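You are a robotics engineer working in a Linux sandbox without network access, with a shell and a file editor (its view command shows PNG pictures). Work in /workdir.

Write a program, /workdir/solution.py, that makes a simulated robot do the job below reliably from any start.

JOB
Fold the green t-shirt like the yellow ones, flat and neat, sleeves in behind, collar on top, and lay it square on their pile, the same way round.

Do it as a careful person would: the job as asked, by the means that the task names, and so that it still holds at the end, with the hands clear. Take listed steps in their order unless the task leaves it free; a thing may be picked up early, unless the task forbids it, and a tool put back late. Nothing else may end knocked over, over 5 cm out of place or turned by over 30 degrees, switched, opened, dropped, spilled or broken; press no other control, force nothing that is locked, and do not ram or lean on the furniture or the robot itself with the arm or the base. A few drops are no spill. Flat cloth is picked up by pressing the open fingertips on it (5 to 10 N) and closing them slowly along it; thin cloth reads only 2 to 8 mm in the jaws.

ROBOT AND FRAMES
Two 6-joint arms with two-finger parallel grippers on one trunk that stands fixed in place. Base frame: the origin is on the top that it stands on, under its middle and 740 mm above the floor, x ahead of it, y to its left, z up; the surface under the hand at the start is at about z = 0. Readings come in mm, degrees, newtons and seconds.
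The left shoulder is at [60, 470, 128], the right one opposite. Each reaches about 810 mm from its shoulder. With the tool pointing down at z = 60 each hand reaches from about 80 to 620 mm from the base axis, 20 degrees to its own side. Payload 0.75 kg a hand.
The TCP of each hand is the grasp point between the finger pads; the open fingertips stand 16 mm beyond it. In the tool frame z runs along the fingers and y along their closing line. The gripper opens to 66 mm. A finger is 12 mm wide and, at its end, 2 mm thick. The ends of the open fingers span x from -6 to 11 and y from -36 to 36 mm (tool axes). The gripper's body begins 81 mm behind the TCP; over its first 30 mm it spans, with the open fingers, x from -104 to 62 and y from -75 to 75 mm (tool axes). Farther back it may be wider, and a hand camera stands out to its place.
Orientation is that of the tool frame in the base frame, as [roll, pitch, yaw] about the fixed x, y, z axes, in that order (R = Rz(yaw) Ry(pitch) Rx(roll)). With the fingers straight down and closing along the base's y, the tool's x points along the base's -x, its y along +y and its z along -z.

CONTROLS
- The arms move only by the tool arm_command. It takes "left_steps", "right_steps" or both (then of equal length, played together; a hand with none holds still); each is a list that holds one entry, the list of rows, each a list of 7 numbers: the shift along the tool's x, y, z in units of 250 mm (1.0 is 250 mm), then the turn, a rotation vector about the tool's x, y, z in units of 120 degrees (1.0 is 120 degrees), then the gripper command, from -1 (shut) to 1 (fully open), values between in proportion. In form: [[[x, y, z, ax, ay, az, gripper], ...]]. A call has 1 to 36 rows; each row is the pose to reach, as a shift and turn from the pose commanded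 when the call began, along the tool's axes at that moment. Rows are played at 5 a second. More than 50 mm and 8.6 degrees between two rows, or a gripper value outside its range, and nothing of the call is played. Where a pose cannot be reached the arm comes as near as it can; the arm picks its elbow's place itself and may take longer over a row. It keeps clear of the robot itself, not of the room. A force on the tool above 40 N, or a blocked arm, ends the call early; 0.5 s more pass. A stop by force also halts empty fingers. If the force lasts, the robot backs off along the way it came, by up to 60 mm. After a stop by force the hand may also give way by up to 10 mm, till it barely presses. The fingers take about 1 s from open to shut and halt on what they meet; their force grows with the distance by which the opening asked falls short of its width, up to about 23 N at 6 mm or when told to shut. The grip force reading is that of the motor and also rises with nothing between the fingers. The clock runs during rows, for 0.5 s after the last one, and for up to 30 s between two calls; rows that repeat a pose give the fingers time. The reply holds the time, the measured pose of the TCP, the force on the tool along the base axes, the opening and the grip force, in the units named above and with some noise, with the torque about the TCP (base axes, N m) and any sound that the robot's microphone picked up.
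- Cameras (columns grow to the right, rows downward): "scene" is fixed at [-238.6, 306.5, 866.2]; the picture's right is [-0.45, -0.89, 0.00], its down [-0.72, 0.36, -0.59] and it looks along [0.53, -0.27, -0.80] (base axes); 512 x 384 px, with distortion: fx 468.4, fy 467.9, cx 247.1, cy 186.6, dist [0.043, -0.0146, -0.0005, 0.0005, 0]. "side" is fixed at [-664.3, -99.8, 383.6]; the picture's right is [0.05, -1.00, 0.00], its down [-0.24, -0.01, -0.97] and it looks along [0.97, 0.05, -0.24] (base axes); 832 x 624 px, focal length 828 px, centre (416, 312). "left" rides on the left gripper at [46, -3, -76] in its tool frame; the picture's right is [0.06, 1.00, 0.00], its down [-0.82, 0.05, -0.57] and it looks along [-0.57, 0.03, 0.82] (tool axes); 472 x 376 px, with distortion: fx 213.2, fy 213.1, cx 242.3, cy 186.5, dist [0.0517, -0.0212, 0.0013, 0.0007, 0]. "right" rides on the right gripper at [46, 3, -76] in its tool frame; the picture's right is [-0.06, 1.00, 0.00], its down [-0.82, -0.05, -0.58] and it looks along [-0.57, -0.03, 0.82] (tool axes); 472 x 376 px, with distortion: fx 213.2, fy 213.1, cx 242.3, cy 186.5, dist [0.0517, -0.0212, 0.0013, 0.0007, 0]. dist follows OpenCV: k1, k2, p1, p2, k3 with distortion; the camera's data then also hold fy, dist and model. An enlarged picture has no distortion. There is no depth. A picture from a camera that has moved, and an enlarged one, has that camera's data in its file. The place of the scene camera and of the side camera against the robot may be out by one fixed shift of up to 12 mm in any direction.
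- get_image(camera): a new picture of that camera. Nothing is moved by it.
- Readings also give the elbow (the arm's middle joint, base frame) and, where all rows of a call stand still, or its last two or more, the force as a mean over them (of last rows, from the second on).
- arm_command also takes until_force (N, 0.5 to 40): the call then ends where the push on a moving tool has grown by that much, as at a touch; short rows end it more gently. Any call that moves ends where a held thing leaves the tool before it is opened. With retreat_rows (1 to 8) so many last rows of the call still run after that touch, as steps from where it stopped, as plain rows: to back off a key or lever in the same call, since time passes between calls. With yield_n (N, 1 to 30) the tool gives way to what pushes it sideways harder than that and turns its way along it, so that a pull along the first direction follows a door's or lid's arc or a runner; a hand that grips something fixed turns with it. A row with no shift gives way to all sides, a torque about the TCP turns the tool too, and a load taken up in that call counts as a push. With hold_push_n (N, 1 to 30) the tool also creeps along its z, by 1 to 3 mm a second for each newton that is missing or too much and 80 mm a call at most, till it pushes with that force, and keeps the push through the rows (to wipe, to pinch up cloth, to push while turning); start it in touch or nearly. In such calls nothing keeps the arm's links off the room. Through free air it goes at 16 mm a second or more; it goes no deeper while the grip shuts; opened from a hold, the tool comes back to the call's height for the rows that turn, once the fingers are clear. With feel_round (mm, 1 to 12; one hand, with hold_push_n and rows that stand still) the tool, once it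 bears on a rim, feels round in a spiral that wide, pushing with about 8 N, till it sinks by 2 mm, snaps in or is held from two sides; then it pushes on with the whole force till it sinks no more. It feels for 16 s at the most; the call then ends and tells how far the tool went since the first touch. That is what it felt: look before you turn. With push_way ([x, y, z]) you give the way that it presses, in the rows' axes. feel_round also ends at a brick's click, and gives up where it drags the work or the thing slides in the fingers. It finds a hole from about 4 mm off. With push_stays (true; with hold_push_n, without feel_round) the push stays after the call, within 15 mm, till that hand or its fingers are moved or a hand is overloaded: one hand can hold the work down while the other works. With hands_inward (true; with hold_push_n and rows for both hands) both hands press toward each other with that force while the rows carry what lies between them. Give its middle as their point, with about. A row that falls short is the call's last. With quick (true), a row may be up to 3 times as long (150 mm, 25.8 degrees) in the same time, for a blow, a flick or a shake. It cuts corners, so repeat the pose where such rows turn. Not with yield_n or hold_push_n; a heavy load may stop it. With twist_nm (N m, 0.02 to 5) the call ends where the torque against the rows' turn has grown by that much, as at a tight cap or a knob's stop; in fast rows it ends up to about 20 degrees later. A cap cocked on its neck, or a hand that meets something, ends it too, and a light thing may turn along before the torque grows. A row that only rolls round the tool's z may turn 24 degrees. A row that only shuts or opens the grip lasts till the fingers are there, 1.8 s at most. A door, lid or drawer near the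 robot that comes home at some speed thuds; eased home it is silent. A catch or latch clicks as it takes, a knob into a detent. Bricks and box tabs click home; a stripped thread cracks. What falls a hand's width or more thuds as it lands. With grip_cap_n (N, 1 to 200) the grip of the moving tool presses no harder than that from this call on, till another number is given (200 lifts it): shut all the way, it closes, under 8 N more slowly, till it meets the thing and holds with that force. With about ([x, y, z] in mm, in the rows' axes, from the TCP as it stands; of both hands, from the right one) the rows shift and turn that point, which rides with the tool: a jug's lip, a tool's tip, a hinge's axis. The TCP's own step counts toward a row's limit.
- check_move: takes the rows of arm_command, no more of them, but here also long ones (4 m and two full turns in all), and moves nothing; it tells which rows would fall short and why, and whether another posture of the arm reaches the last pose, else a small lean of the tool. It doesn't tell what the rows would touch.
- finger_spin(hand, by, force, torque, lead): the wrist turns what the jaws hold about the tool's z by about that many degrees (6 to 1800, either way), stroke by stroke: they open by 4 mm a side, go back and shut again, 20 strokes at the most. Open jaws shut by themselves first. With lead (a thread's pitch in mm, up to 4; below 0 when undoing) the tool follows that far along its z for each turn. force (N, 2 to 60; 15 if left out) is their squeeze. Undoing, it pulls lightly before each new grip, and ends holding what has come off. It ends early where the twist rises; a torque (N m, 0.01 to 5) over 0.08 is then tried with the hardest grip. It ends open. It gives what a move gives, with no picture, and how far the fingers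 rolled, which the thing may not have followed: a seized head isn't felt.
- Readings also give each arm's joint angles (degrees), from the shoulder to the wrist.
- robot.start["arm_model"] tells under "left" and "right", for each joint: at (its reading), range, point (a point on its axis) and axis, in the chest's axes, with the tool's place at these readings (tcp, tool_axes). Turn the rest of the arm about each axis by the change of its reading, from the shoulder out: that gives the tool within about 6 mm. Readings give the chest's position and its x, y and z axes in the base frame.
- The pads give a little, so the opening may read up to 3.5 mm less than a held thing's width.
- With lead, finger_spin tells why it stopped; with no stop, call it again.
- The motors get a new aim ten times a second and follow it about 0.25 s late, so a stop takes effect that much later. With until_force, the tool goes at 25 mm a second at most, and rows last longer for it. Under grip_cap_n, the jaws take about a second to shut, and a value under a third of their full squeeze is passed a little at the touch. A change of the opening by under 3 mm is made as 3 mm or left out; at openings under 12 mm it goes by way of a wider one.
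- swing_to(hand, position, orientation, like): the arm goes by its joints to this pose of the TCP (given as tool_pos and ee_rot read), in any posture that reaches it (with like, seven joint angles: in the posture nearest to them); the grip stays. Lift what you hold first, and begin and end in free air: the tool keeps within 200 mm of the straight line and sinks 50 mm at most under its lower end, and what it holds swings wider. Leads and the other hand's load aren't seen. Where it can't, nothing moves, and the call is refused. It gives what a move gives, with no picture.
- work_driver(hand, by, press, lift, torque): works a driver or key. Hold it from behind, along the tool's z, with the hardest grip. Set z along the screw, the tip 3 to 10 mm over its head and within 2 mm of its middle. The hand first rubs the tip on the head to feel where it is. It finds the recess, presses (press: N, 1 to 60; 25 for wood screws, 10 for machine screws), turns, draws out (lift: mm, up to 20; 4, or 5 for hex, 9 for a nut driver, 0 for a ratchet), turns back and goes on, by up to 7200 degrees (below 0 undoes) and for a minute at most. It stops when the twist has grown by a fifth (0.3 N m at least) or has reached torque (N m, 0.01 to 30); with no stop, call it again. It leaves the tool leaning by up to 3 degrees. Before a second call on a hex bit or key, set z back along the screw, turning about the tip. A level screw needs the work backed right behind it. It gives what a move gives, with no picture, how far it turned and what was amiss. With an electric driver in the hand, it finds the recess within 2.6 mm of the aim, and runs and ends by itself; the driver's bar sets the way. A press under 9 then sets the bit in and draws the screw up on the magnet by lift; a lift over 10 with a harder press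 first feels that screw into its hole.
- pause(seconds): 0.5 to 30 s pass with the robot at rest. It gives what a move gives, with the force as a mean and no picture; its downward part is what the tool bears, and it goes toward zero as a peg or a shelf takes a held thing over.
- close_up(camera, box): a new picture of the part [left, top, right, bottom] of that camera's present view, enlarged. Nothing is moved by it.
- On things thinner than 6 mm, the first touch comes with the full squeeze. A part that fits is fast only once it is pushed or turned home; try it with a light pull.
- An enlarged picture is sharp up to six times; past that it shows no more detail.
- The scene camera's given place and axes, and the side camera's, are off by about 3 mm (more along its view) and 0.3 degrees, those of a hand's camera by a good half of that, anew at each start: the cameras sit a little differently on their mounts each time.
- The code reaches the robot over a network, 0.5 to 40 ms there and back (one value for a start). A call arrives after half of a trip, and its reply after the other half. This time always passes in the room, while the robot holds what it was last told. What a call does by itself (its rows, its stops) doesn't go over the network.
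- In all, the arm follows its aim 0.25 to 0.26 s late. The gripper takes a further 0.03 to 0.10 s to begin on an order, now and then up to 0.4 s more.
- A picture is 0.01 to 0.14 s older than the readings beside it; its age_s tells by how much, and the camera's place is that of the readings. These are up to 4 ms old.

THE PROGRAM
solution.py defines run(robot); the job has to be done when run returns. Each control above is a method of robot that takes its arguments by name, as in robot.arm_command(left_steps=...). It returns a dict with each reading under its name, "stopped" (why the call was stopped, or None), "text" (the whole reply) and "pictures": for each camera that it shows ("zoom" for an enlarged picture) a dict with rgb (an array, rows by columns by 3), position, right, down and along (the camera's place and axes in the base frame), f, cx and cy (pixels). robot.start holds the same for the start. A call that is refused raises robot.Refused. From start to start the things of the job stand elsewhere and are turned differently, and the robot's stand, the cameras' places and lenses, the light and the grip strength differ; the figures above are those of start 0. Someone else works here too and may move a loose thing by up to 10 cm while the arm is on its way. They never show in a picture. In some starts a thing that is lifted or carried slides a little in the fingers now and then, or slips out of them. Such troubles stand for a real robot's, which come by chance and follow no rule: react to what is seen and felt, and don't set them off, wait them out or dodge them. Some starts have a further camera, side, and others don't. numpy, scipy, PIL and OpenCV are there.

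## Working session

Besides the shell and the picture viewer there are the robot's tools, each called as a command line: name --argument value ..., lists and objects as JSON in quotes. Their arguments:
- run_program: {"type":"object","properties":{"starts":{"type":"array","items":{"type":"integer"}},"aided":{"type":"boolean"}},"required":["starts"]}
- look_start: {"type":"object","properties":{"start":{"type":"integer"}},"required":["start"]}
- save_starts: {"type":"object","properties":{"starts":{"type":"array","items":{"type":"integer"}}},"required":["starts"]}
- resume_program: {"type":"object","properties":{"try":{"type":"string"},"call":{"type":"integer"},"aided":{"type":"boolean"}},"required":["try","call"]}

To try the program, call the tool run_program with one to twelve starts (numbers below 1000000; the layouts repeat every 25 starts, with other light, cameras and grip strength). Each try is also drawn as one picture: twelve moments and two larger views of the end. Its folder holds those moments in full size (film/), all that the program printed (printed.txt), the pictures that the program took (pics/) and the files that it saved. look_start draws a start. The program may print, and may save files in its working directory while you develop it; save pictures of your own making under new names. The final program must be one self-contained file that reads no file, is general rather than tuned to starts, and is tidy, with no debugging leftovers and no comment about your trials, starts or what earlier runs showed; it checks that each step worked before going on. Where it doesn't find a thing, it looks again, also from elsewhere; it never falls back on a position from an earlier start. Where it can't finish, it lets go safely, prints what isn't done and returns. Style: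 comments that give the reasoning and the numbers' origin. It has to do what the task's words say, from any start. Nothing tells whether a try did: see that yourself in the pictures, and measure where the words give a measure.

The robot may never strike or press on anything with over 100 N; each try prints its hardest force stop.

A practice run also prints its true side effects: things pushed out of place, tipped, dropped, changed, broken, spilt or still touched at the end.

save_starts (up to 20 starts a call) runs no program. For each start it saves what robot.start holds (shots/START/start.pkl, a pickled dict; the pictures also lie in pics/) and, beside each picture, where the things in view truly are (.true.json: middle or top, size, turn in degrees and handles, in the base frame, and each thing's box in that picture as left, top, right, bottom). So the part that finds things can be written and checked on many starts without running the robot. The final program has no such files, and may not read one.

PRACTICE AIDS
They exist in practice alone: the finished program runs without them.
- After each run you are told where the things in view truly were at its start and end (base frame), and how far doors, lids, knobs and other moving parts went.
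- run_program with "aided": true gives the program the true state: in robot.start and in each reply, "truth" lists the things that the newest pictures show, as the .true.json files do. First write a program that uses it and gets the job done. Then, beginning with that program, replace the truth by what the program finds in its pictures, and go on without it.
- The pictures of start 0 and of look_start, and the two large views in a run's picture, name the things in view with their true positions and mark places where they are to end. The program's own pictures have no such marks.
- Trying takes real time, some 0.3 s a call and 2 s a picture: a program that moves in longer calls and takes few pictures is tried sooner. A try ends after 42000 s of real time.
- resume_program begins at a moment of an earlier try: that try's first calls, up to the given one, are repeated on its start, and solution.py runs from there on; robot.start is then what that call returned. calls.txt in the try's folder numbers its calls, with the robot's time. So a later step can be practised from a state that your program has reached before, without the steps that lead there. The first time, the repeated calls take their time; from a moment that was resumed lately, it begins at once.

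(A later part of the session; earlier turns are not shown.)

```bash
cd /workdir && cat /tmp/hm.py; cat tools/top.py tools/stages.py tools/pick.py tools/strips.py tools/nips.py tools/places.py tools/story.sh; ls runs | tail -30
```

```text
import sys; sys.path.insert(0,'/workdir/tools')
from top import *
import glob,re
def rec(mask,rims,turns):
    distance, outline, options = signed_distance(mask), outline_of(mask), []
    for rim in rims:
        (points, expected), anchor = probes(rim), rim[len(rim) // 2]
        for turn in turns:
            found = lookup(distance, outline[:, None] + placed(points[::3] - anchor, 0, turn))
            miss = np.minimum(abs(found - expected[::3]), 20).mean(1)
            options.append((miss.min(), rim, Lie(outline[miss.argmin()] - placed(anchor, 0, turn), turn)))
    _, rim, lie = min(options, key=lambda option: option[0])
    return Match(mask, rim, lie)
for f in sorted(glob.glob('/workdir/runs/01[34]*/d*_find_ends.pkl')):
    d=pickle.load(open(f,'rb'))
    if d['args'] or d['t']<70: continue
    views=undump(View,d['views']); mask=green_mask(views); c=np.array(d['truth']['own_corners'])[:,:2]
    h=rec(mask,[HEM_RIM],range(-45,46,5)); n=rec(mask,[SLEEVE_RIM,other_side(SLEEVE_RIM)],range(0,360,5))
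    e=min(max(norm(h.world(HEM)-c[i]),norm(h.world(HEM*MIRROR)-c[1-i])) for i in (0,1))
    print(f.split('start')[-1][:8],f'hem {h.miss:.1f} turn {h.turn:.0f} err {e:.0f} | neck {n.miss:.1f} turn {n.turn:.0f} err {norm(n.world((411,0))-d["truth"]["neck"][:2]):.0f}')
"""top.py out cols files...: fused top views of dumps, with the true corners."""
import sys; sys.path.insert(0,'/workdir/tools')
from rec import *
import os
load_src(globals())
from montage import montage
def ortho(views,xs,ys,z=4,power=3):
    grid=plane(xs,ys,z); tot=0; W=1e-30
    for v in views:
        rgb,seen=v.sample(grid); b=rgb.max(-1); robot=(b<30)|((b<110)&(saturation(rgb)<.3))|(rgb[...,2]>rgb[...,1]); seen&=~(robot&(greenness(rgb)<.5))
        ray=grid-np.float32(v.pos); f2=(ray*ray).sum(-1); w=seen*np.float64(v.focal[0]**2*ray[...,2]**4/f2**3)**power; tot=tot+w[...,None]*rgb; W=W+w
    return np.uint8(np.clip(tot/W[...,None]*1.25,0,255))
def draw(f,res=1.3,box=eval(os.environ.get("BOX","(20,700,-400,420)"))):
    d=pickle.load(open(f,'rb')); views=[v for v in undump(View,d["views"]) if not os.environ.get("NOSCENE") or v.camera!="scene"]; xs,ys=np.arange(box[1],box[0],-res),np.arange(box[3],box[2],-res)
    im=ortho(views,xs,ys)[...,::-1].copy(); px=lambda p:tuple(np.int32([(box[3]-p[1])/res,(box[1]-p[0])/res]).tolist())
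    t=d['truth']
    if t:
        for i,c in enumerate(t['own_corners']+[t['neck']]): cv2.circle(im,px(c),3,(0,0,255),-1); cv2.putText(im,'0123n'[i],px(np.add(c[:2],(0,-6))),0,.6,(255,255,255),2)
    cv2.putText(im,f.split('start')[-1][:-4],(5,22),0,.7,(255,255,255),2); return im
if __name__=='__main__':
    ims=[draw(f) for f in sys.argv[3:]]; c=int(sys.argv[2]); w=min(1900//c,900); cv2.imwrite(sys.argv[1],montage(ims,c,(w,w*ims[0].shape[0]//ims[0].shape[1])))
"""stages.py RUN [starts]: per start the last flat state, the strip and the end, each in its own frame"""
import sys; sys.path.insert(0,'/workdir/tools')
from top import *
import glob
def framed(f,lie,ar,br,z,res=1.0,marks=True):
    d=pickle.load(open(f,'rb')); views=undump(View,d['views']); xs,ys=np.arange(ar[1],ar[0],-res),np.arange(br[1],br[0],-res)
    g=plane(xs,ys,z); g[...,:2]=lie.world(g[...,:2]); tot=0; W=1e-30
    for v in views:
        rgb,seen=v.sample(g); b=rgb.max(-1); robot=(b<30)|((b<110)&(saturation(rgb)<.3))|(rgb[...,2]>rgb[...,1]); seen&=~(robot&(greenness(rgb)<.5))
        ray=g-np.float32(v.pos); f2=(ray*ray).sum(-1); w=seen*np.float64(v.focal[0]**2*ray[...,2]**4/f2**3)**3; tot=tot+w[...,None]*rgb; W=W+w
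    im=np.uint8(np.clip(tot/W[...,None]*1.35,0,255))[...,::-1].copy(); px=lambda p:tuple(np.int32([(br[1]-p[1])/res,(ar[1]-p[0])/res]).tolist())
    t=d['truth']
    if t and marks:
        for i,c in enumerate(t['own_corners']+[t['neck']]): q=lie.own(np.array(c[:2])); cv2.circle(im,px(q),3,(0,0,255),-1); cv2.putText(im,'0123n'[i],px(q+(0,-6)),0,.6,(255,255,255),2)
    cv2.putText(im,f.split('start')[-1][:8],(5,22),0,.7,(255,255,255),2); return im,px,d
if __name__=='__main__':
  rows=[]
  for d in sorted(glob.glob(f'/workdir/runs/{sys.argv[1]}_start*')):
    if len(sys.argv)>2 and d.split('start')[-1] not in sys.argv[2:]: continue
    fs=sorted(glob.glob(d+'/d*find_strip.pkl'))
    if not fs: continue
    fe=[f for f in sorted(glob.glob(d+'/d*find_ends.pkl')) if f<fs[-1]][-1]; o=pickle.load(open(fe,'rb'))['out']
    a,px,_=framed(fe,Lie(*o[1][1:3]),(-40,460),(-270,270),4,1.1)
    o=pickle.load(open(fs[-1],'rb')); b,px,_=framed(fs[-1],Lie(*(o['out'] or o['args'][0])[1:3]),(-40,460),(-170,170),10,1.1)
    cv2.rectangle(b,px((423,94)),px((0,-94)),(255,0,0),1); row=[a,b]
    fi=sorted(glob.glob(d+'/d*inspect.pkl'))
    if fi:
        p=[pickle.load(open(f,'rb'))['pile'] for f in sorted(glob.glob(d+'/d*.pkl'))]; p=[x for x in p if x][0]
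        c,px,_=framed(fi[-1],Lie(np.array(p['centre'][:2]),p['yaw']+90),(-182,182),(-170,170),55,.8); cv2.rectangle(c,px((114,94)),px((-114,-94)),(255,0,0),1); row.append(c)
    else: row.append(np.zeros((455,425,3),np.uint8))
    rows.append(np.hstack([r[:454] for r in row]))
  rows+=[rows[0]*0]*(len(rows)%2); im=np.vstack([np.hstack(rows[i:i+2]) for i in range(0,len(rows),2)])
  cv2.imwrite('/workdir/view/stages.jpg',cv2.resize(im,(2000,im.shape[0]*2000//im.shape[1]),interpolation=cv2.INTER_AREA))
"""pick.py cols part RUN/START:n ...: chosen snapshots (part s = scene, d = side, b = both)"""
import sys,glob,cv2,numpy as np
sys.path.insert(0,'/workdir/tools')
from montage import montage
cols=int(sys.argv[1]); part=sys.argv[2]; ims=[]
for a in sys.argv[3:]:
    r,rest=a.split('/'); s,ns=rest.split(':')
    for n in ns.split(','):
        f=glob.glob(f'/workdir/runs/{r}_start{s}/s{int(n):03d}_*.jpg')[0]; im=cv2.imread(f)
        for p in part:
            x=(im[:,:832] if p=='s' else im[:,832:]).copy()
            if x.shape[1]==0: continue
            cv2.putText(x,s+'/'+f.split('/')[-1][1:-4],(8,30),0,1,(255,255,255),2); ims.append(x)
w=1900//cols; cv2.imwrite('/workdir/view/sheet.jpg',montage(ims,cols,(w,w*3//4)))
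"""strips.py RUN...: width and centring of each strip"""
import sys; sys.path.insert(0,'/workdir/tools')
from top import *
import glob
for r in sys.argv[1:]:
  for f in sorted(glob.glob(f'/workdir/runs/{r}_start*/d*find_strip.pkl')):
    d=pickle.load(open(f,'rb')); views=undump(View,d['views']); o=d['out'] or d['args'][0]; lie=Lie(*o[1:3]); mask=green_mask(views,8); plan=Lie(*d['args'][0][1:3])
    st=np.array([20.,100,200,300,380]); lo,hi=edges(mask,lie,st); t=d['truth']; n=lie.own(np.array(t['neck'][:2])); c=lie.own(np.array(t['own_corners'])[:,:2])
    plo,phi=edges(mask,plan,st)
    print(f.split('start')[-1][:8],'w',(hi-lo).astype(int),'near',plo.astype(int),'far',phi.astype(int),'neck',n.round().astype(int),'hems',c[:2].round().astype(int).tolist(),'slv',c[2:].round().astype(int).tolist())
"""nips.py RUN: for each nip, tip height at hover and at touch (calibrated), time, width afterwards"""
import sys,glob,re,numpy as np
num=lambda s:np.array([float(x) for x in re.findall(r'-?\d+\.?\d*',s)])
for d in sorted(glob.glob(f'/workdir/runs/{sys.argv[1]}_start*')):
    L=open(d+'/log.txt').read().split('\n'); out=[]
    for i,l in enumerate(L):
        if '> nip' in l:
            calls=[];tips=None
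            for m in L[i+1:i+9]:
                if m.strip().startswith('#'): calls.append(m)
                elif 'TIPS' in m: tips=num(m.split('TIPS')[1]).reshape(2,3); break
            if len(calls)<3 or tips is None: continue
            t=[float(re.search(r't=([\d.]+)',c).group(1)) for c in calls]
            g=lambda c:re.findall(r'([lr]) \[([^\]]*)\] w ([\d.]+) g ([\d.]+) Fz (-?\d+)',c)
            for a,b,c in zip(g(calls[0]),g(calls[1]),g(calls[-1])):
                off=num(c[1])[2]-tips[int(a[0]=='r')][2]
                out.append(f"{a[0]}{'*' if t[-1]-t[1]>4 else ''}{num(a[1])[2]-off:.0f}>{num(b[1])[2]-off:.0f}F{b[4]}:{c[2]}")
    print(d[-3:],' '.join(out))
"""Draw the planner's placements on the true layouts."""
import sys; sys.path.insert(0,'/workdir/tools')
import numpy as np, cv2, importlib.util, os, types
from truth import truth
from montage import montage
os.makedirs('/tmp/pl',exist_ok=True); os.chdir('/tmp/pl')
sp=importlib.util.spec_from_file_location('sol','/workdir/solution.py');M=importlib.util.module_from_spec(sp);sp.loader.exec_module(M)
def room_of(S):
    T=truth(S); TP=T.get('pile') or dict(centre=[58,-198],yaw=-68); BK=np.array(T['basket']['centre'][:2])
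    room=M.Room.__new__(M.Room); room.far=BK[0]+180; p=room.pile=M.Pile.__new__(M.Pile); p.middle=np.array(TP['centre'][:2],float); p.heading=TP['yaw']+90; p.length,p.width,p.top=222,183,40
    room.to_basket=M.signed_distance(M.filled(BK+np.array([[120,155],[-120,155],[-120,-155],[120,-155]]))); M.fuse=lambda *a:np.zeros((len(M.MAP_X),len(M.MAP_Y))); room.update([]); return room,T
if __name__=='__main__':
  ims=[]
  for S in range(25):
    room,T=room_of(S); f=M.Folder.__new__(M.Folder); f.room=room; f.arms=types.SimpleNamespace(reading={'time':0}); got=[]
    class Done(Exception): pass
    place=room.place
    def spy(o,v,h): r=place(o,v,h); got.append((o,v,r)); raise Done
    room.place=spy; M.dump=lambda *a,**k:0
    for fn in (f.trail,f.lay_taut,f.lay_flat):
        try: fn()
        except Done: pass
    im=np.uint8(np.where(room.free[...,None]>0,(230,230,230),(120,120,120))).copy(); px=lambda p:np.int32(M.cells(p)[...,::-1]); txt=[]
    for (o,v,(org,turn)),c in zip(got,((200,120,0),(0,0,200),(0,130,0))):
        W=M.placed(o,org,turn); cv2.polylines(im,[px(W)],True,c,2)
        inner=M.lookup(room.free,M.spots(M.filled(W))).min(); reach=min(r-M.norm(M.placed(p,org,turn)-M.SHOULDER[h][:2]) for h,p,r in v)
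        txt.append(f'{turn} free {inner:.0f} reach {reach:.0f}')
    print(S,'far',room.far,'pile',room.pile.middle,' | '.join(txt))
    im=im[::-1,::-1].copy(); cv2.putText(im,str(S),(5,25),0,.9,(0,0,0),2); ims.append(im)
  cv2.imwrite('/workdir/view/places.png',montage(ims,5,(366,288)))
#!/bin/bash
# story.sh RUN : stage lines of each start
for d in runs/$1_start*; do echo "== $d $(grep VARIANT $d/log.txt)"; grep -E '^ *(> (take_corner|trail|lay_diag|lay_by|lay_by_sleeves|fold_sides|stack|inspect|let_go)|< (find_ends)|SETBACK|FRONT|TIME|END)' $d/log.txt | sed -E 's/^ *//; s/Lie\(\[[^]]*\],([-0-9]+)\.[0-9],/(\1 /g; s/ \{.*//; s/> lay_by.*\[ *([0-9]+)\. .* t=/lay_by\1 t=/; s/> ([a-z_]*) \(.*\) t=/\1 t=/; s/ real=[0-9]*//; s/< find_ends/ends/; s/None/-/g; s/,False//' | cut -c1-60 | tr '\n' '|' ; echo; done
012_start208
012_start209
012_start211
012_start212
012_start214
012_start218
013_start300
013_start301
013_start302
013_start303
013_start304
013_start310
013_start313
013_start314
013_start317
013_start319
013_start322
013_start323
014_start405
014_start406
014_start407
014_start408
014_start409
014_start411
014_start412
014_start415
014_start416
014_start418
014_start420
014_start421
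```

```bash
cd /workdir && for d in runs/014_*; do echo "== $d"; grep -E "^ *(< find_ends|> lay_by|> lay_diagonal|> take_corner|> fold_sides|SETBACK|FRONT)" $d/log.txt | cut -c1-170; done
```

```text
== runs/014_start405
  < find_ends (None,None,False)
  > take_corner () t=45 real=239
  > lay_diagonal () t=106 real=2604
  < find_ends (Lie([283.  -2.],3.0,m2.5),None,False)
  > lay_by (Lie([283.  -2.],3.0,m2.5),[ 14. 142.],-45) t=122 real=3047
  < find_ends (Lie([107.  89.],-11.7,m2.0),Lie([108.  81.],-10.9,m1.8),True)
FRONT UP True
> fold_sides (Lie([107.  89.],-11.7,m2.0),Lie([108.  81.],-10.9,m1.8)) t=155 real=3632
== runs/014_start406
  < find_ends (None,None,False)
  > take_corner () t=47 real=268
  > lay_diagonal () t=107 real=2814
  < find_ends (None,None,False)
  > take_corner () t=123 real=3263
  > lay_diagonal () t=160 real=4023
  < find_ends (None,Lie([759. 134.],-144.7,m3.8),False)
FRONT UP False
  > lay_by_sleeves (Lie([759. 134.],-144.7,m3.8)) t=184 real=4472
    > lay_diagonal () t=196 real=4671
  < find_ends (None,None,False)
  > take_corner () t=215 real=5033
  > lay_diagonal () t=250 real=5642
  < find_ends (Lie([300. -29.],2.9,m2.0),None,False)
  > lay_by (Lie([300. -29.],2.9,m2.0),[ 14. 142.],-45) t=266 real=5926
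== runs/014_start407
  < find_ends (None,None,False)
  > take_corner () t=46 real=270
  > lay_diagonal () t=110 real=2763
  < find_ends (None,Lie([695. 160.],-130.3,m3.9),False)
FRONT UP False
  > lay_by (Lie([695. 160.],-130.3,m3.9),[369. 142.],0) t=132 real=3192
  < find_ends (Lie([194. 154.],-30.8,m6.2),Lie([160. 254.],-39.7,m3.5),False)
FRONT UP True
  > lay_by (Lie([194. 154.],-30.8,m6.2),[ 14. 142.],-45) t=167 real=3973
  < find_ends (Lie([125. 235.],-50.0,m6.4),Lie([ 82. 200.],-40.3,m4.5),False)
FRONT UP True
  > lay_by (Lie([ 82. 200.],-40.3,m4.5),[369. 142.],0) t=202 real=4556
  < find_ends (Lie([162. 202.],-33.7,m1.2),Lie([167. 220.],-45.8,m3.0),False)
FRONT UP True
  > lay_by (Lie([162. 202.],-33.7,m1.2),[ 14. 142.],-45) t=234 real=5125
  < find_ends (Lie([119. 246.],-46.1,m2.0),Lie([107. 235.],-47.0,m4.5),False)
FRONT UP True
  > lay_by (Lie([107. 235.],-47.0,m4.5),[369. 142.],0) t=269 real=5639
  < find_ends (Lie([160. 209.],-33.0,m2.6),Lie([156. 187.],-29.4,m2.1),True)
FRONT UP True
> fold_sides (Lie([160. 209.],-33.0,m2.6),Lie([156. 187.],-29.4,m2.1)) t=302 real=6100
== runs/014_start408
  < find_ends (None,None,False)
  > take_corner () t=46 real=265
  > lay_diagonal () t=81 real=1466
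  < find_ends (None,Lie([ 740. -137.],145.9,m2.7),False)
FRONT UP False
  > lay_by (Lie([ 740. -137.],145.9,m2.7),[369. 142.],0) t=102 real=2012
  < find_ends (Lie([181. 156.],-25.4,m6.0),Lie([147. 170.],-25.7,m3.7),True)
FRONT UP True
> fold_sides (Lie([181. 156.],-25.4,m6.0),Lie([147. 170.],-25.7,m3.7)) t=137 real=2741
== runs/014_start409
  < find_ends (None,None,False)
  > take_corner () t=46 real=261
  > lay_diagonal () t=81 real=1417
  < find_ends (None,Lie([641. -82.],138.9,m2.0),False)
FRONT UP False
  > lay_by_sleeves (Lie([641. -82.],138.9,m2.0)) t=104 real=1928
    > lay_diagonal () t=117 real=2226
  < find_ends (Lie([256.  50.],-9.4,m1.4),None,False)
  > lay_by (Lie([256.  50.],-9.4,m1.4),[ 14. 142.],-45) t=136 real=2741
  < find_ends (Lie([115. 228.],-38.4,m1.6),Lie([126. 239.],-40.7,m2.0),True)
FRONT UP True
  > lay_by (Lie([126. 239.],-40.7,m2.0),[369. 142.],0) t=170 real=3417
  < find_ends (Lie([144. 209.],-34.1,m1.1),Lie([158. 225.],-38.0,m0.9),True)
FRONT UP True
> fold_sides (Lie([144. 209.],-34.1,m1.1),Lie([158. 225.],-38.0,m0.9)) t=204 real=3967
== runs/014_start411
  < find_ends (None,None,False)
  > take_corner () t=47 real=252
  > lay_diagonal () t=82 real=1532
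  < find_ends (None,Lie([ 720. -194.],137.4,m3.4),False)
FRONT UP False
  > lay_by (Lie([ 720. -194.],137.4,m3.4),[369. 142.],0) t=104 real=2070
  < find_ends (Lie([226. 107.],-28.8,m4.9),Lie([192. 151.],-26.6,m4.2),False)
FRONT UP True
  > lay_by (Lie([192. 151.],-26.6,m4.2),[369. 142.],0) t=137 real=2883
  < find_ends (Lie([230. 129.],-31.4,m3.1),Lie([197. 150.],-24.0,m3.4),False)
FRONT UP True
  > lay_by (Lie([230. 129.],-31.4,m3.1),[ 14. 142.],-45) t=173 real=3547
  < find_ends (Lie([133. 137.],-19.6,m3.7),Lie([139. 143.],-19.6,m2.2),True)
FRONT UP True
  > lay_by (Lie([139. 143.],-19.6,m2.2),[369. 142.],0) t=210 real=4199
  < find_ends (Lie([193. 120.],-21.5,m2.7),Lie([213. 137.],-22.7,m1.9),True)
FRONT UP True
> fold_sides (Lie([193. 120.],-21.5,m2.7),Lie([213. 137.],-22.7,m1.9)) t=246 real=4764
== runs/014_start412
  < find_ends (None,None,False)
  > take_corner () t=44 real=230
  > lay_diagonal () t=107 real=2764
  < find_ends (None,Lie([784. 160.],-139.0,m2.0),False)
FRONT UP False
  > lay_by (Lie([784. 160.],-139.0,m2.0),[369. 142.],0) t=128 real=3228
  < find_ends (Lie([188. 118.],-12.0,m5.3),Lie([100. 134.],-25.7,m4.0),False)
FRONT UP True
  > lay_by (Lie([188. 118.],-12.0,m5.3),[ 14. 142.],-45) t=163 real=3974
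  < find_ends (Lie([131. 113.],-11.7,m6.1),Lie([123.  88.],-9.6,m2.4),True)
FRONT UP True
> fold_sides (Lie([131. 113.],-11.7,m6.1),Lie([123.  88.],-9.6,m2.4)) t=198 real=4664
== runs/014_start415
  < find_ends (None,None,False)
  > take_corner () t=46 real=236
        SETBACK stopped in row 1 (right hand): the held thing left the tool; the commanded pose is now the measured one
  < find_ends (None,None,False)
  > take_corner () t=100 real=2309
  > lay_diagonal () t=136 real=3426
  < find_ends (None,None,False)
  > take_corner () t=152 real=3768
  > lay_diagonal () t=193 real=4719
  < find_ends (None,None,False)
  > take_corner () t=209 real=5061
  > lay_diagonal () t=247 real=5747
  < find_ends (None,None,False)
  > take_corner () t=262 real=6013
== runs/014_start416
  < find_ends (None,None,False)
  > take_corner () t=44 real=239
  > lay_diagonal () t=79 real=1490
  < find_ends (None,Lie([ 632. -258.],126.0,m3.2),False)
FRONT UP False
  > lay_by (Lie([ 632. -258.],126.0,m3.2),[369. 142.],0) t=100 real=2025
  < find_ends (Lie([211.  57.],-16.9,m8.5),Lie([161.  12.],-13.1,m3.2),True)
FRONT UP True
> fold_sides (Lie([211.  57.],-16.9,m8.5),Lie([161.  12.],-13.1,m3.2)) t=153 real=3627
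== runs/014_start418
  < find_ends (None,None,False)
  > take_corner () t=46 real=261
  > lay_diagonal () t=108 real=2803
  < find_ends (Lie([278.  11.],-5.6,m1.3),None,False)
  > lay_by (Lie([278.  11.],-5.6,m1.3),[ 14. 142.],-45) t=127 real=3234
  < find_ends (Lie([145. 115.],-14.4,m1.6),Lie([148. 106.],-13.3,m2.7),True)
FRONT UP True
> fold_sides (Lie([145. 115.],-14.4,m1.6),Lie([148. 106.],-13.3,m2.7)) t=175 real=4306
== runs/014_start420
  < find_ends (None,None,False)
  > take_corner () t=42 real=202
  > lay_diagonal () t=104 real=2719
  < find_ends (None,Lie([ 702. -162.],139.9,m3.1),False)
FRONT UP False
  > lay_by_sleeves (Lie([ 702. -162.],139.9,m3.1)) t=126 real=3184
    > lay_diagonal () t=143 real=3563
  < find_ends (Lie([284. -35.],5.4,m1.0),None,False)
  > lay_by (Lie([284. -35.],5.4,m1.0),[ 14. 142.],-45) t=161 real=4002
  < find_ends (Lie([123. 155.],-18.2,m5.7),Lie([121. 150.],-16.6,m2.7),True)
FRONT UP True
  > lay_by (Lie([121. 150.],-16.6,m2.7),[369. 142.],0) t=199 real=4725
  < find_ends (Lie([153. 155.],-31.9,m3.3),Lie([163. 166.],-35.1,m1.3),True)
FRONT UP True
> fold_sides (Lie([153. 155.],-31.9,m3.3),Lie([163. 166.],-35.1,m1.3)) t=263 real=5923
== runs/014_start421
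  < find_ends (None,None,False)
  > take_corner () t=45 real=260
  > lay_diagonal () t=110 real=3099
  < find_ends (None,None,False)
  > take_corner () t=125 real=3513
  > lay_diagonal () t=164 real=4488
  < find_ends (None,Lie([716. 136.],-134.0,m2.9),False)
FRONT UP False
  > lay_by (Lie([716. 136.],-134.0,m2.9),[369. 142.],0) t=189 real=4874
  < find_ends (Lie([291. -46.],61.8,m5.4),Lie([604.  20.],153.0,m3.9),False)
FRONT UP False
  > take_corner () t=223 real=5523
  > lay_diagonal () t=256 real=6093
```

```bash
cd /workdir && time python3 /tmp/hm.py
```

```text
300/d017 hem 10.5 turn 70 err 105 | neck 6.0 turn -138 err 89
300/d042 hem 9.9 turn 39 err 269 | neck 7.1 turn 29 err 48
301/d012 hem 9.5 turn 51 err 105 | neck 2.1 turn 141 err 4
301/d018 hem 7.9 turn 46 err 358 | neck 4.8 turn 161 err 292
301/d028 hem 1.6 turn 6 err 7 | neck 8.3 turn 172 err 246
301/d034 hem 11.2 turn -40 err 151 | neck 3.4 turn 138 err 8
301/d040 hem 10.0 turn 37 err 300 | neck 4.6 turn 111 err 289
301/d051 hem 6.4 turn -51 err 56 | neck 5.7 turn -137 err 7
301/d061 hem 7.3 turn -45 err 94 | neck 5.4 turn -115 err 78
301/d071 hem 7.1 turn -50 err 72 | neck 6.1 turn 157 err 242
301/d081 hem 7.1 turn -47 err 73 | neck 6.2 turn -119 err 71
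302/d012 hem 10.6 turn -24 err 419 | neck 2.2 turn 172 err 11
302/d018 hem 11.7 turn -10 err 235 | neck 4.0 turn 123 err 280
302/d034 hem 7.4 turn 51 err 282 | neck 5.4 turn -159 err 161
302/d044 hem 7.7 turn 45 err 346 | neck 3.5 turn -111 err 2
302/d050 hem 12.6 turn -6 err 254 | neck 3.4 turn 124 err 320
302/d061 hem 6.0 turn -31 err 23 | neck 4.9 turn 121 err 398
302/d071 hem 7.7 turn -25 err 65 | neck 5.7 turn -179 err 256
303/d018 hem 7.3 turn 3 err 218 | neck 2.8 turn -150 err 15
303/d024 hem 7.9 turn 34 err 357 | neck 5.5 turn 99 err 320
303/d034 hem 7.5 turn 28 err 316 | neck 6.9 turn 156 err 233
303/d037 hem 7.4 turn 28 err 316 | neck 7.0 turn 156 err 233
303/d040 hem 7.5 turn 27 err 316 | neck 6.9 turn 156 err 233
304/d018 hem 10.0 turn 51 err 193 | neck 2.4 turn 136 err 8
304/d024 hem 6.4 turn 39 err 365 | neck 3.2 turn 101 err 292
304/d034 hem 8.8 turn 13 err 345 | neck 6.3 turn 86 err 374
304/d044 hem 8.1 turn 16 err 342 | neck 2.2 turn -138 err 6
304/d050 hem 7.3 turn 39 err 358 | neck 5.4 turn 99 err 290
304/d061 hem 7.6 turn 30 err 313 | neck 5.8 turn 96 err 365
304/d071 hem 8.1 turn -42 err 65 | neck 5.8 turn 165 err 221
310/d012 hem 9.0 turn -16 err 433 | neck 1.8 turn 174 err 4
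310/d015 hem 9.0 turn -16 err 433 | neck 1.7 turn 174 err 4
310/d018 hem 9.1 turn -15 err 433 | neck 1.7 turn 174 err 4
313/d017 hem 12.5 turn 30 err 156 | neck 9.5 turn -54 err 107
313/d033 hem 1.3 turn 36 err 5 | neck 6.4 turn -30 err 140
313/d042 hem 2.0 turn 34 err 7 | neck 6.1 turn -117 err 205
314/d012 hem 8.4 turn -35 err 466 | neck 2.0 turn 174 err 3
314/d018 hem 7.5 turn -35 err 96 | neck 5.7 turn 117 err 305
314/d028 hem 4.1 turn -29 err 23 | neck 6.3 turn 123 err 423
314/d038 hem 3.4 turn -29 err 24 | neck 6.2 turn 122 err 394
314/d044 hem 7.8 turn -11 err 426 | neck 2.1 turn 141 err 20
314/d051 hem 7.5 turn 61 err 297 | neck 5.5 turn 131 err 289
314/d061 hem 9.8 turn -13 err 393 | neck 1.5 turn 173 err 3
314/d067 hem 6.5 turn 52 err 284 | neck 6.4 turn 98 err 307
314/d077 hem 7.7 turn 20 err 329 | neck 1.6 turn 172 err 2
314/d083 hem 6.4 turn -25 err 43 | neck 5.2 turn 128 err 305
317/d012 hem 2.1 turn 11 err 11 | neck 5.8 turn 165 err 227
317/d018 hem 11.6 turn -47 err 208 | neck 3.2 turn 128 err 23
317/d024 hem 2.7 turn -43 err 21 | neck 5.9 turn 110 err 265
317/d027 hem 2.8 turn -43 err 21 | neck 6.9 turn 121 err 280
317/d030 hem 2.7 turn -43 err 21 | neck 5.8 turn 110 err 265
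319/d018 hem 7.5 turn 13 err 263 | neck 1.8 turn -139 err 3
319/d024 hem 8.6 turn 34 err 353 | neck 4.3 turn 108 err 361
319/d034 hem 8.1 turn -10 err 348 | neck 2.6 turn 146 err 7
319/d040 hem 6.8 turn 51 err 279 | neck 5.6 turn 127 err 330
319/d062 hem 10.2 turn 33 err 298 | neck 2.6 turn -134 err 10
319/d069 hem 7.5 turn 44 err 306 | neck 4.4 turn -39 err 12
319/d075 hem 2.8 turn -42 err 18 | neck 5.4 turn 164 err 402
322/d017 hem 12.0 turn 14 err 111 | neck 8.4 turn -24 err 134
322/d026 hem 12.2 turn -1 err 247 | neck 11.5 turn 151 err 162
323/d012 hem 10.3 turn 64 err 121 | neck 1.6 turn 136 err 10
323/d018 hem 9.8 turn 37 err 288 | neck 4.1 turn 114 err 321
323/d028 hem 7.8 turn -20 err 354 | neck 2.3 turn 134 err 2
323/d034 hem 6.6 turn 42 err 327 | neck 4.4 turn 164 err 302
323/d044 hem 7.0 turn 27 err 316 | neck 6.1 turn 90 err 391
323/d051 hem 7.1 turn 44 err 304 | neck 3.3 turn 135 err 23
323/d054 hem 7.1 turn 44 err 303 | neck 3.3 turn 136 err 21
323/d060 hem 8.9 turn 38 err 348 | neck 4.1 turn 100 err 284
323/d070 hem 8.9 turn 18 err 360 | neck 5.4 turn 156 err 251
323/d080 hem 7.8 turn 14 err 330 | neck 1.7 turn -138 err 2
323/d086 hem 8.1 turn 38 err 337 | neck 4.4 turn 155 err 300
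323/d096 hem 8.5 turn 14 err 311 | neck 1.8 turn -138 err 2
405/d018 hem 2.5 turn 3 err 22 | neck 6.1 turn -149 err 174
406/d018 hem 7.5 turn 48 err 305 | neck 5.2 turn -150 err 6
406/d028 hem 7.0 turn 12 err 246 | neck 3.8 turn -145 err 8
406/d035 hem 2.0 turn 10 err 13 | neck 6.3 turn -143 err 210
406/d045 hem 2.0 turn 3 err 2 | neck 6.6 turn -64 err 139
407/d018 hem 7.1 turn 24 err 291 | neck 3.9 turn -130 err 10
408/d012 hem 8.1 turn -8 err 291 | neck 2.7 turn 146 err 4
409/d012 hem 9.2 turn 51 err 111 | neck 2.0 turn 139 err 2
409/d019 hem 1.4 turn -9 err 16 | neck 5.8 turn 49 err 127
411/d012 hem 9.9 turn 60 err 130 | neck 3.4 turn 137 err 11
412/d018 hem 8.6 turn 29 err 353 | neck 2.0 turn -139 err 3
415/d013 hem 11.7 turn 63 err 130 | neck 8.1 turn -94 err 197
415/d023 hem 11.6 turn 29 err 382 | neck 6.2 turn 95 err 413
415/d033 hem 8.9 turn 27 err 312 | neck 5.5 turn -117 err 248
415/d043 hem 8.2 turn 33 err 319 | neck 6.1 turn 97 err 368
416/d012 hem 10.4 turn 50 err 117 | neck 3.2 turn 126 err 4
418/d018 hem 1.2 turn -6 err 9 | neck 6.3 turn -158 err 256
420/d015 hem 7.7 turn -16 err 303 | neck 3.1 turn 140 err 16
420/d022 hem 1.0 turn 5 err 14 | neck 6.6 turn 68 err 101
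421/d018 hem 4.1 turn -9 err 26 | neck 5.6 turn 143 err 262
421/d028 hem 8.0 turn 19 err 322 | neck 2.9 turn -134 err 20
421/d046 hem 6.7 turn 0 err 795 | neck 5.4 turn 157 err 201
real	0m59.814s
user	0m57.705s
sys	0m3.750s
```

```bash
cd /workdir && python3 tools/nips.py 014; python3 tools/strips.py 014 | cut -c1-220; python3 tools/stages.py 014
```

```text
405 l18>3F13:1.9 r7>1F10:3.2 l16>1F3:3.0 l19>2F4:2.5 r22>3F10:2.3 l19>2F9:3.4 r2>2F3:4.2 l21>3F13:4.8 r15>6F8:4.8
406 l16>3F16:2.8 r13>2F13:3.2 l14>6F6:3.8 r21>9F15:2.6 l14>4F6:5.8 l18>3F14:3.4 r19>5F11:3.5 l18>1F12:3.2 r17>4F6:3.6 l17>3F12:3.1 r19>4F12:1.8
407 l17>4F16:1.7 r15>2F12:3.5 l17>3F10:3.2 l15>3F12:2.3 r6>4F2:4.3 l20>2F18:3.5 r15>3F5:2.0 l16>4F6:2.9 r17>2F3:2.6 l21>4F20:2.6 r13>2F5:2.3 l17>4F10:3.5 r19>2F6:1.7 l18>2F17:2.6 r16>5F3:2.0
408 l20>6F19:2.6 r18>1F6:2.6 l14>7F3:2.0 r19>0F9:2.3 l21>3F9:4.0 r18>2F3:2.6 l21>5F18:3.3 r12>4F6:3.0
409 l17>4F13:2.4 r18>3F11:2.7 l20>8F15:3.7 r15>4F6:3.7 l18>5F17:3.1 r20>5F10:3.4 l16>6F9:2.0 r19>3F12:2.0 l16>4F12:2.4 r20>5F15:3.4 l20>5F16:3.1 r16>7F8:3.7
411 l18>2F12:3.2 r16>4F8:2.0 l16>1F2:2.4 r18>4F12:2.0 l17>4F8:2.6 r20>4F13:2.4 l20>2F12:3.2 r16>4F11:1.9 l19>2F4:2.6 r19>4F13:2.0 l18>2F10:1.9 r15>4F11:3.7 l21>7F11:3.6 r18>6F12:3.9
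412 l20>5F18:1.8 r14>2F4:2.8 l16>6F6:4.2 l14>4F11:1.8 r23>6F12:3.8 l21>2F21:3.1 r18>1F4:3.1 l19>5F12:3.1 r10>2F11:2.1 l21>5F17:3.8 r16>3F5:3.8
415 l*20>7F20:3.2 r19>3F11:0.0 l*13>5F9:4.0 r24>5F8:3.6 l16>8F15:2.9 r*27>3F13:2.2 l*15>7F9:4.0 r26>3F8:3.6 l*18>5F16:3.2
416 l20>2F6:3.1 r28>4F16:2.1 l*4>4F4:3.1 r*28>4F14:0.0 r26>3F13:2.1 l21>1F4:2.5 r22>4F7:2.3 l27>6F15:3.8 r25>5F12:4.8
418 l17>5F15:1.9 r16>4F8:4.3 l17>4F13:3.1 l19>5F10:3.7 r19>4F14:0.3 r20>4F13:2.2 l16>4F10:1.9 r19>7F14:3.7 l20>6F16:5.3 r15>6F10:4.0
420 l*18>2F7:3.9 r*18>5F10:0.1 r*25>5F15:3.1 l*15>7F10:3.9 r*24>4F17:3.7 l*17>2F9:3.2 r*26>5F14:2.3 l*16>3F6:2.4 r*25>4F14:0.0 r*24>5F7:4.4 l*21>1F14:3.0 r*25>6F12:2.6
421 l15>6F16:2.7 r14>4F14:3.9 l17>7F14:3.5 l19>6F13:3.5 r16>5F13:2.3 l13>4F8:2.7 r21>11F14:3.1 r18>7F14:5.9 l4>4F5:3.5
405/d032 w [175 172 165 163 166] near [-87 -83 -82 -80 -82] far [87 90 84 82 83] neck [407  15] hems [[-26, -1], [-17, -36]] slv [[322, 59], [308, -76]]
408/d027 w [187 187 189 193 182] near [-87 -86 -91 -96 -95] far [103 101 100  96  89] neck [416  39] hems [[-15, 31], [22, -38]] slv [[324, -22], [304, -74]]
409/d040 w [150 161 171 167 172] near [-76 -80 -83 -86 -90] far [70 81 86 80 80] neck [411   3] hems [[23, -5], [3, -4]] slv [[330, 53], [320, -65]]
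411/d048 w [142 146 158 165 158] near [-80 -73 -74 -80 -84] far [62 75 84 82 74] neck [412  10] hems [[15, -15], [5, -5]] slv [[332, 42], [310, -80]]
412/d040 w [177 177 175 170 157] near [-90 -92 -92 -91 -88] far [88 84 82 78 69] neck [421  26] hems [[6, 54], [8, -62]] slv [[337, 61], [286, -21]]
416/d030 w [182 193 193 200 190] near [ -88  -94  -95 -102  -98] far [92 99 99 97 95] neck [417  53] hems [[-21, 30], [25, -35]] slv [[325, -38], [285, -85]]
418/d034 w [157 160 163 172 159] near [-79 -77 -80 -89 -84] far [76 81 82 80 76] neck [414  16] hems [[11, -22], [0, -21]] slv [[326, 51], [317, -89]]
```

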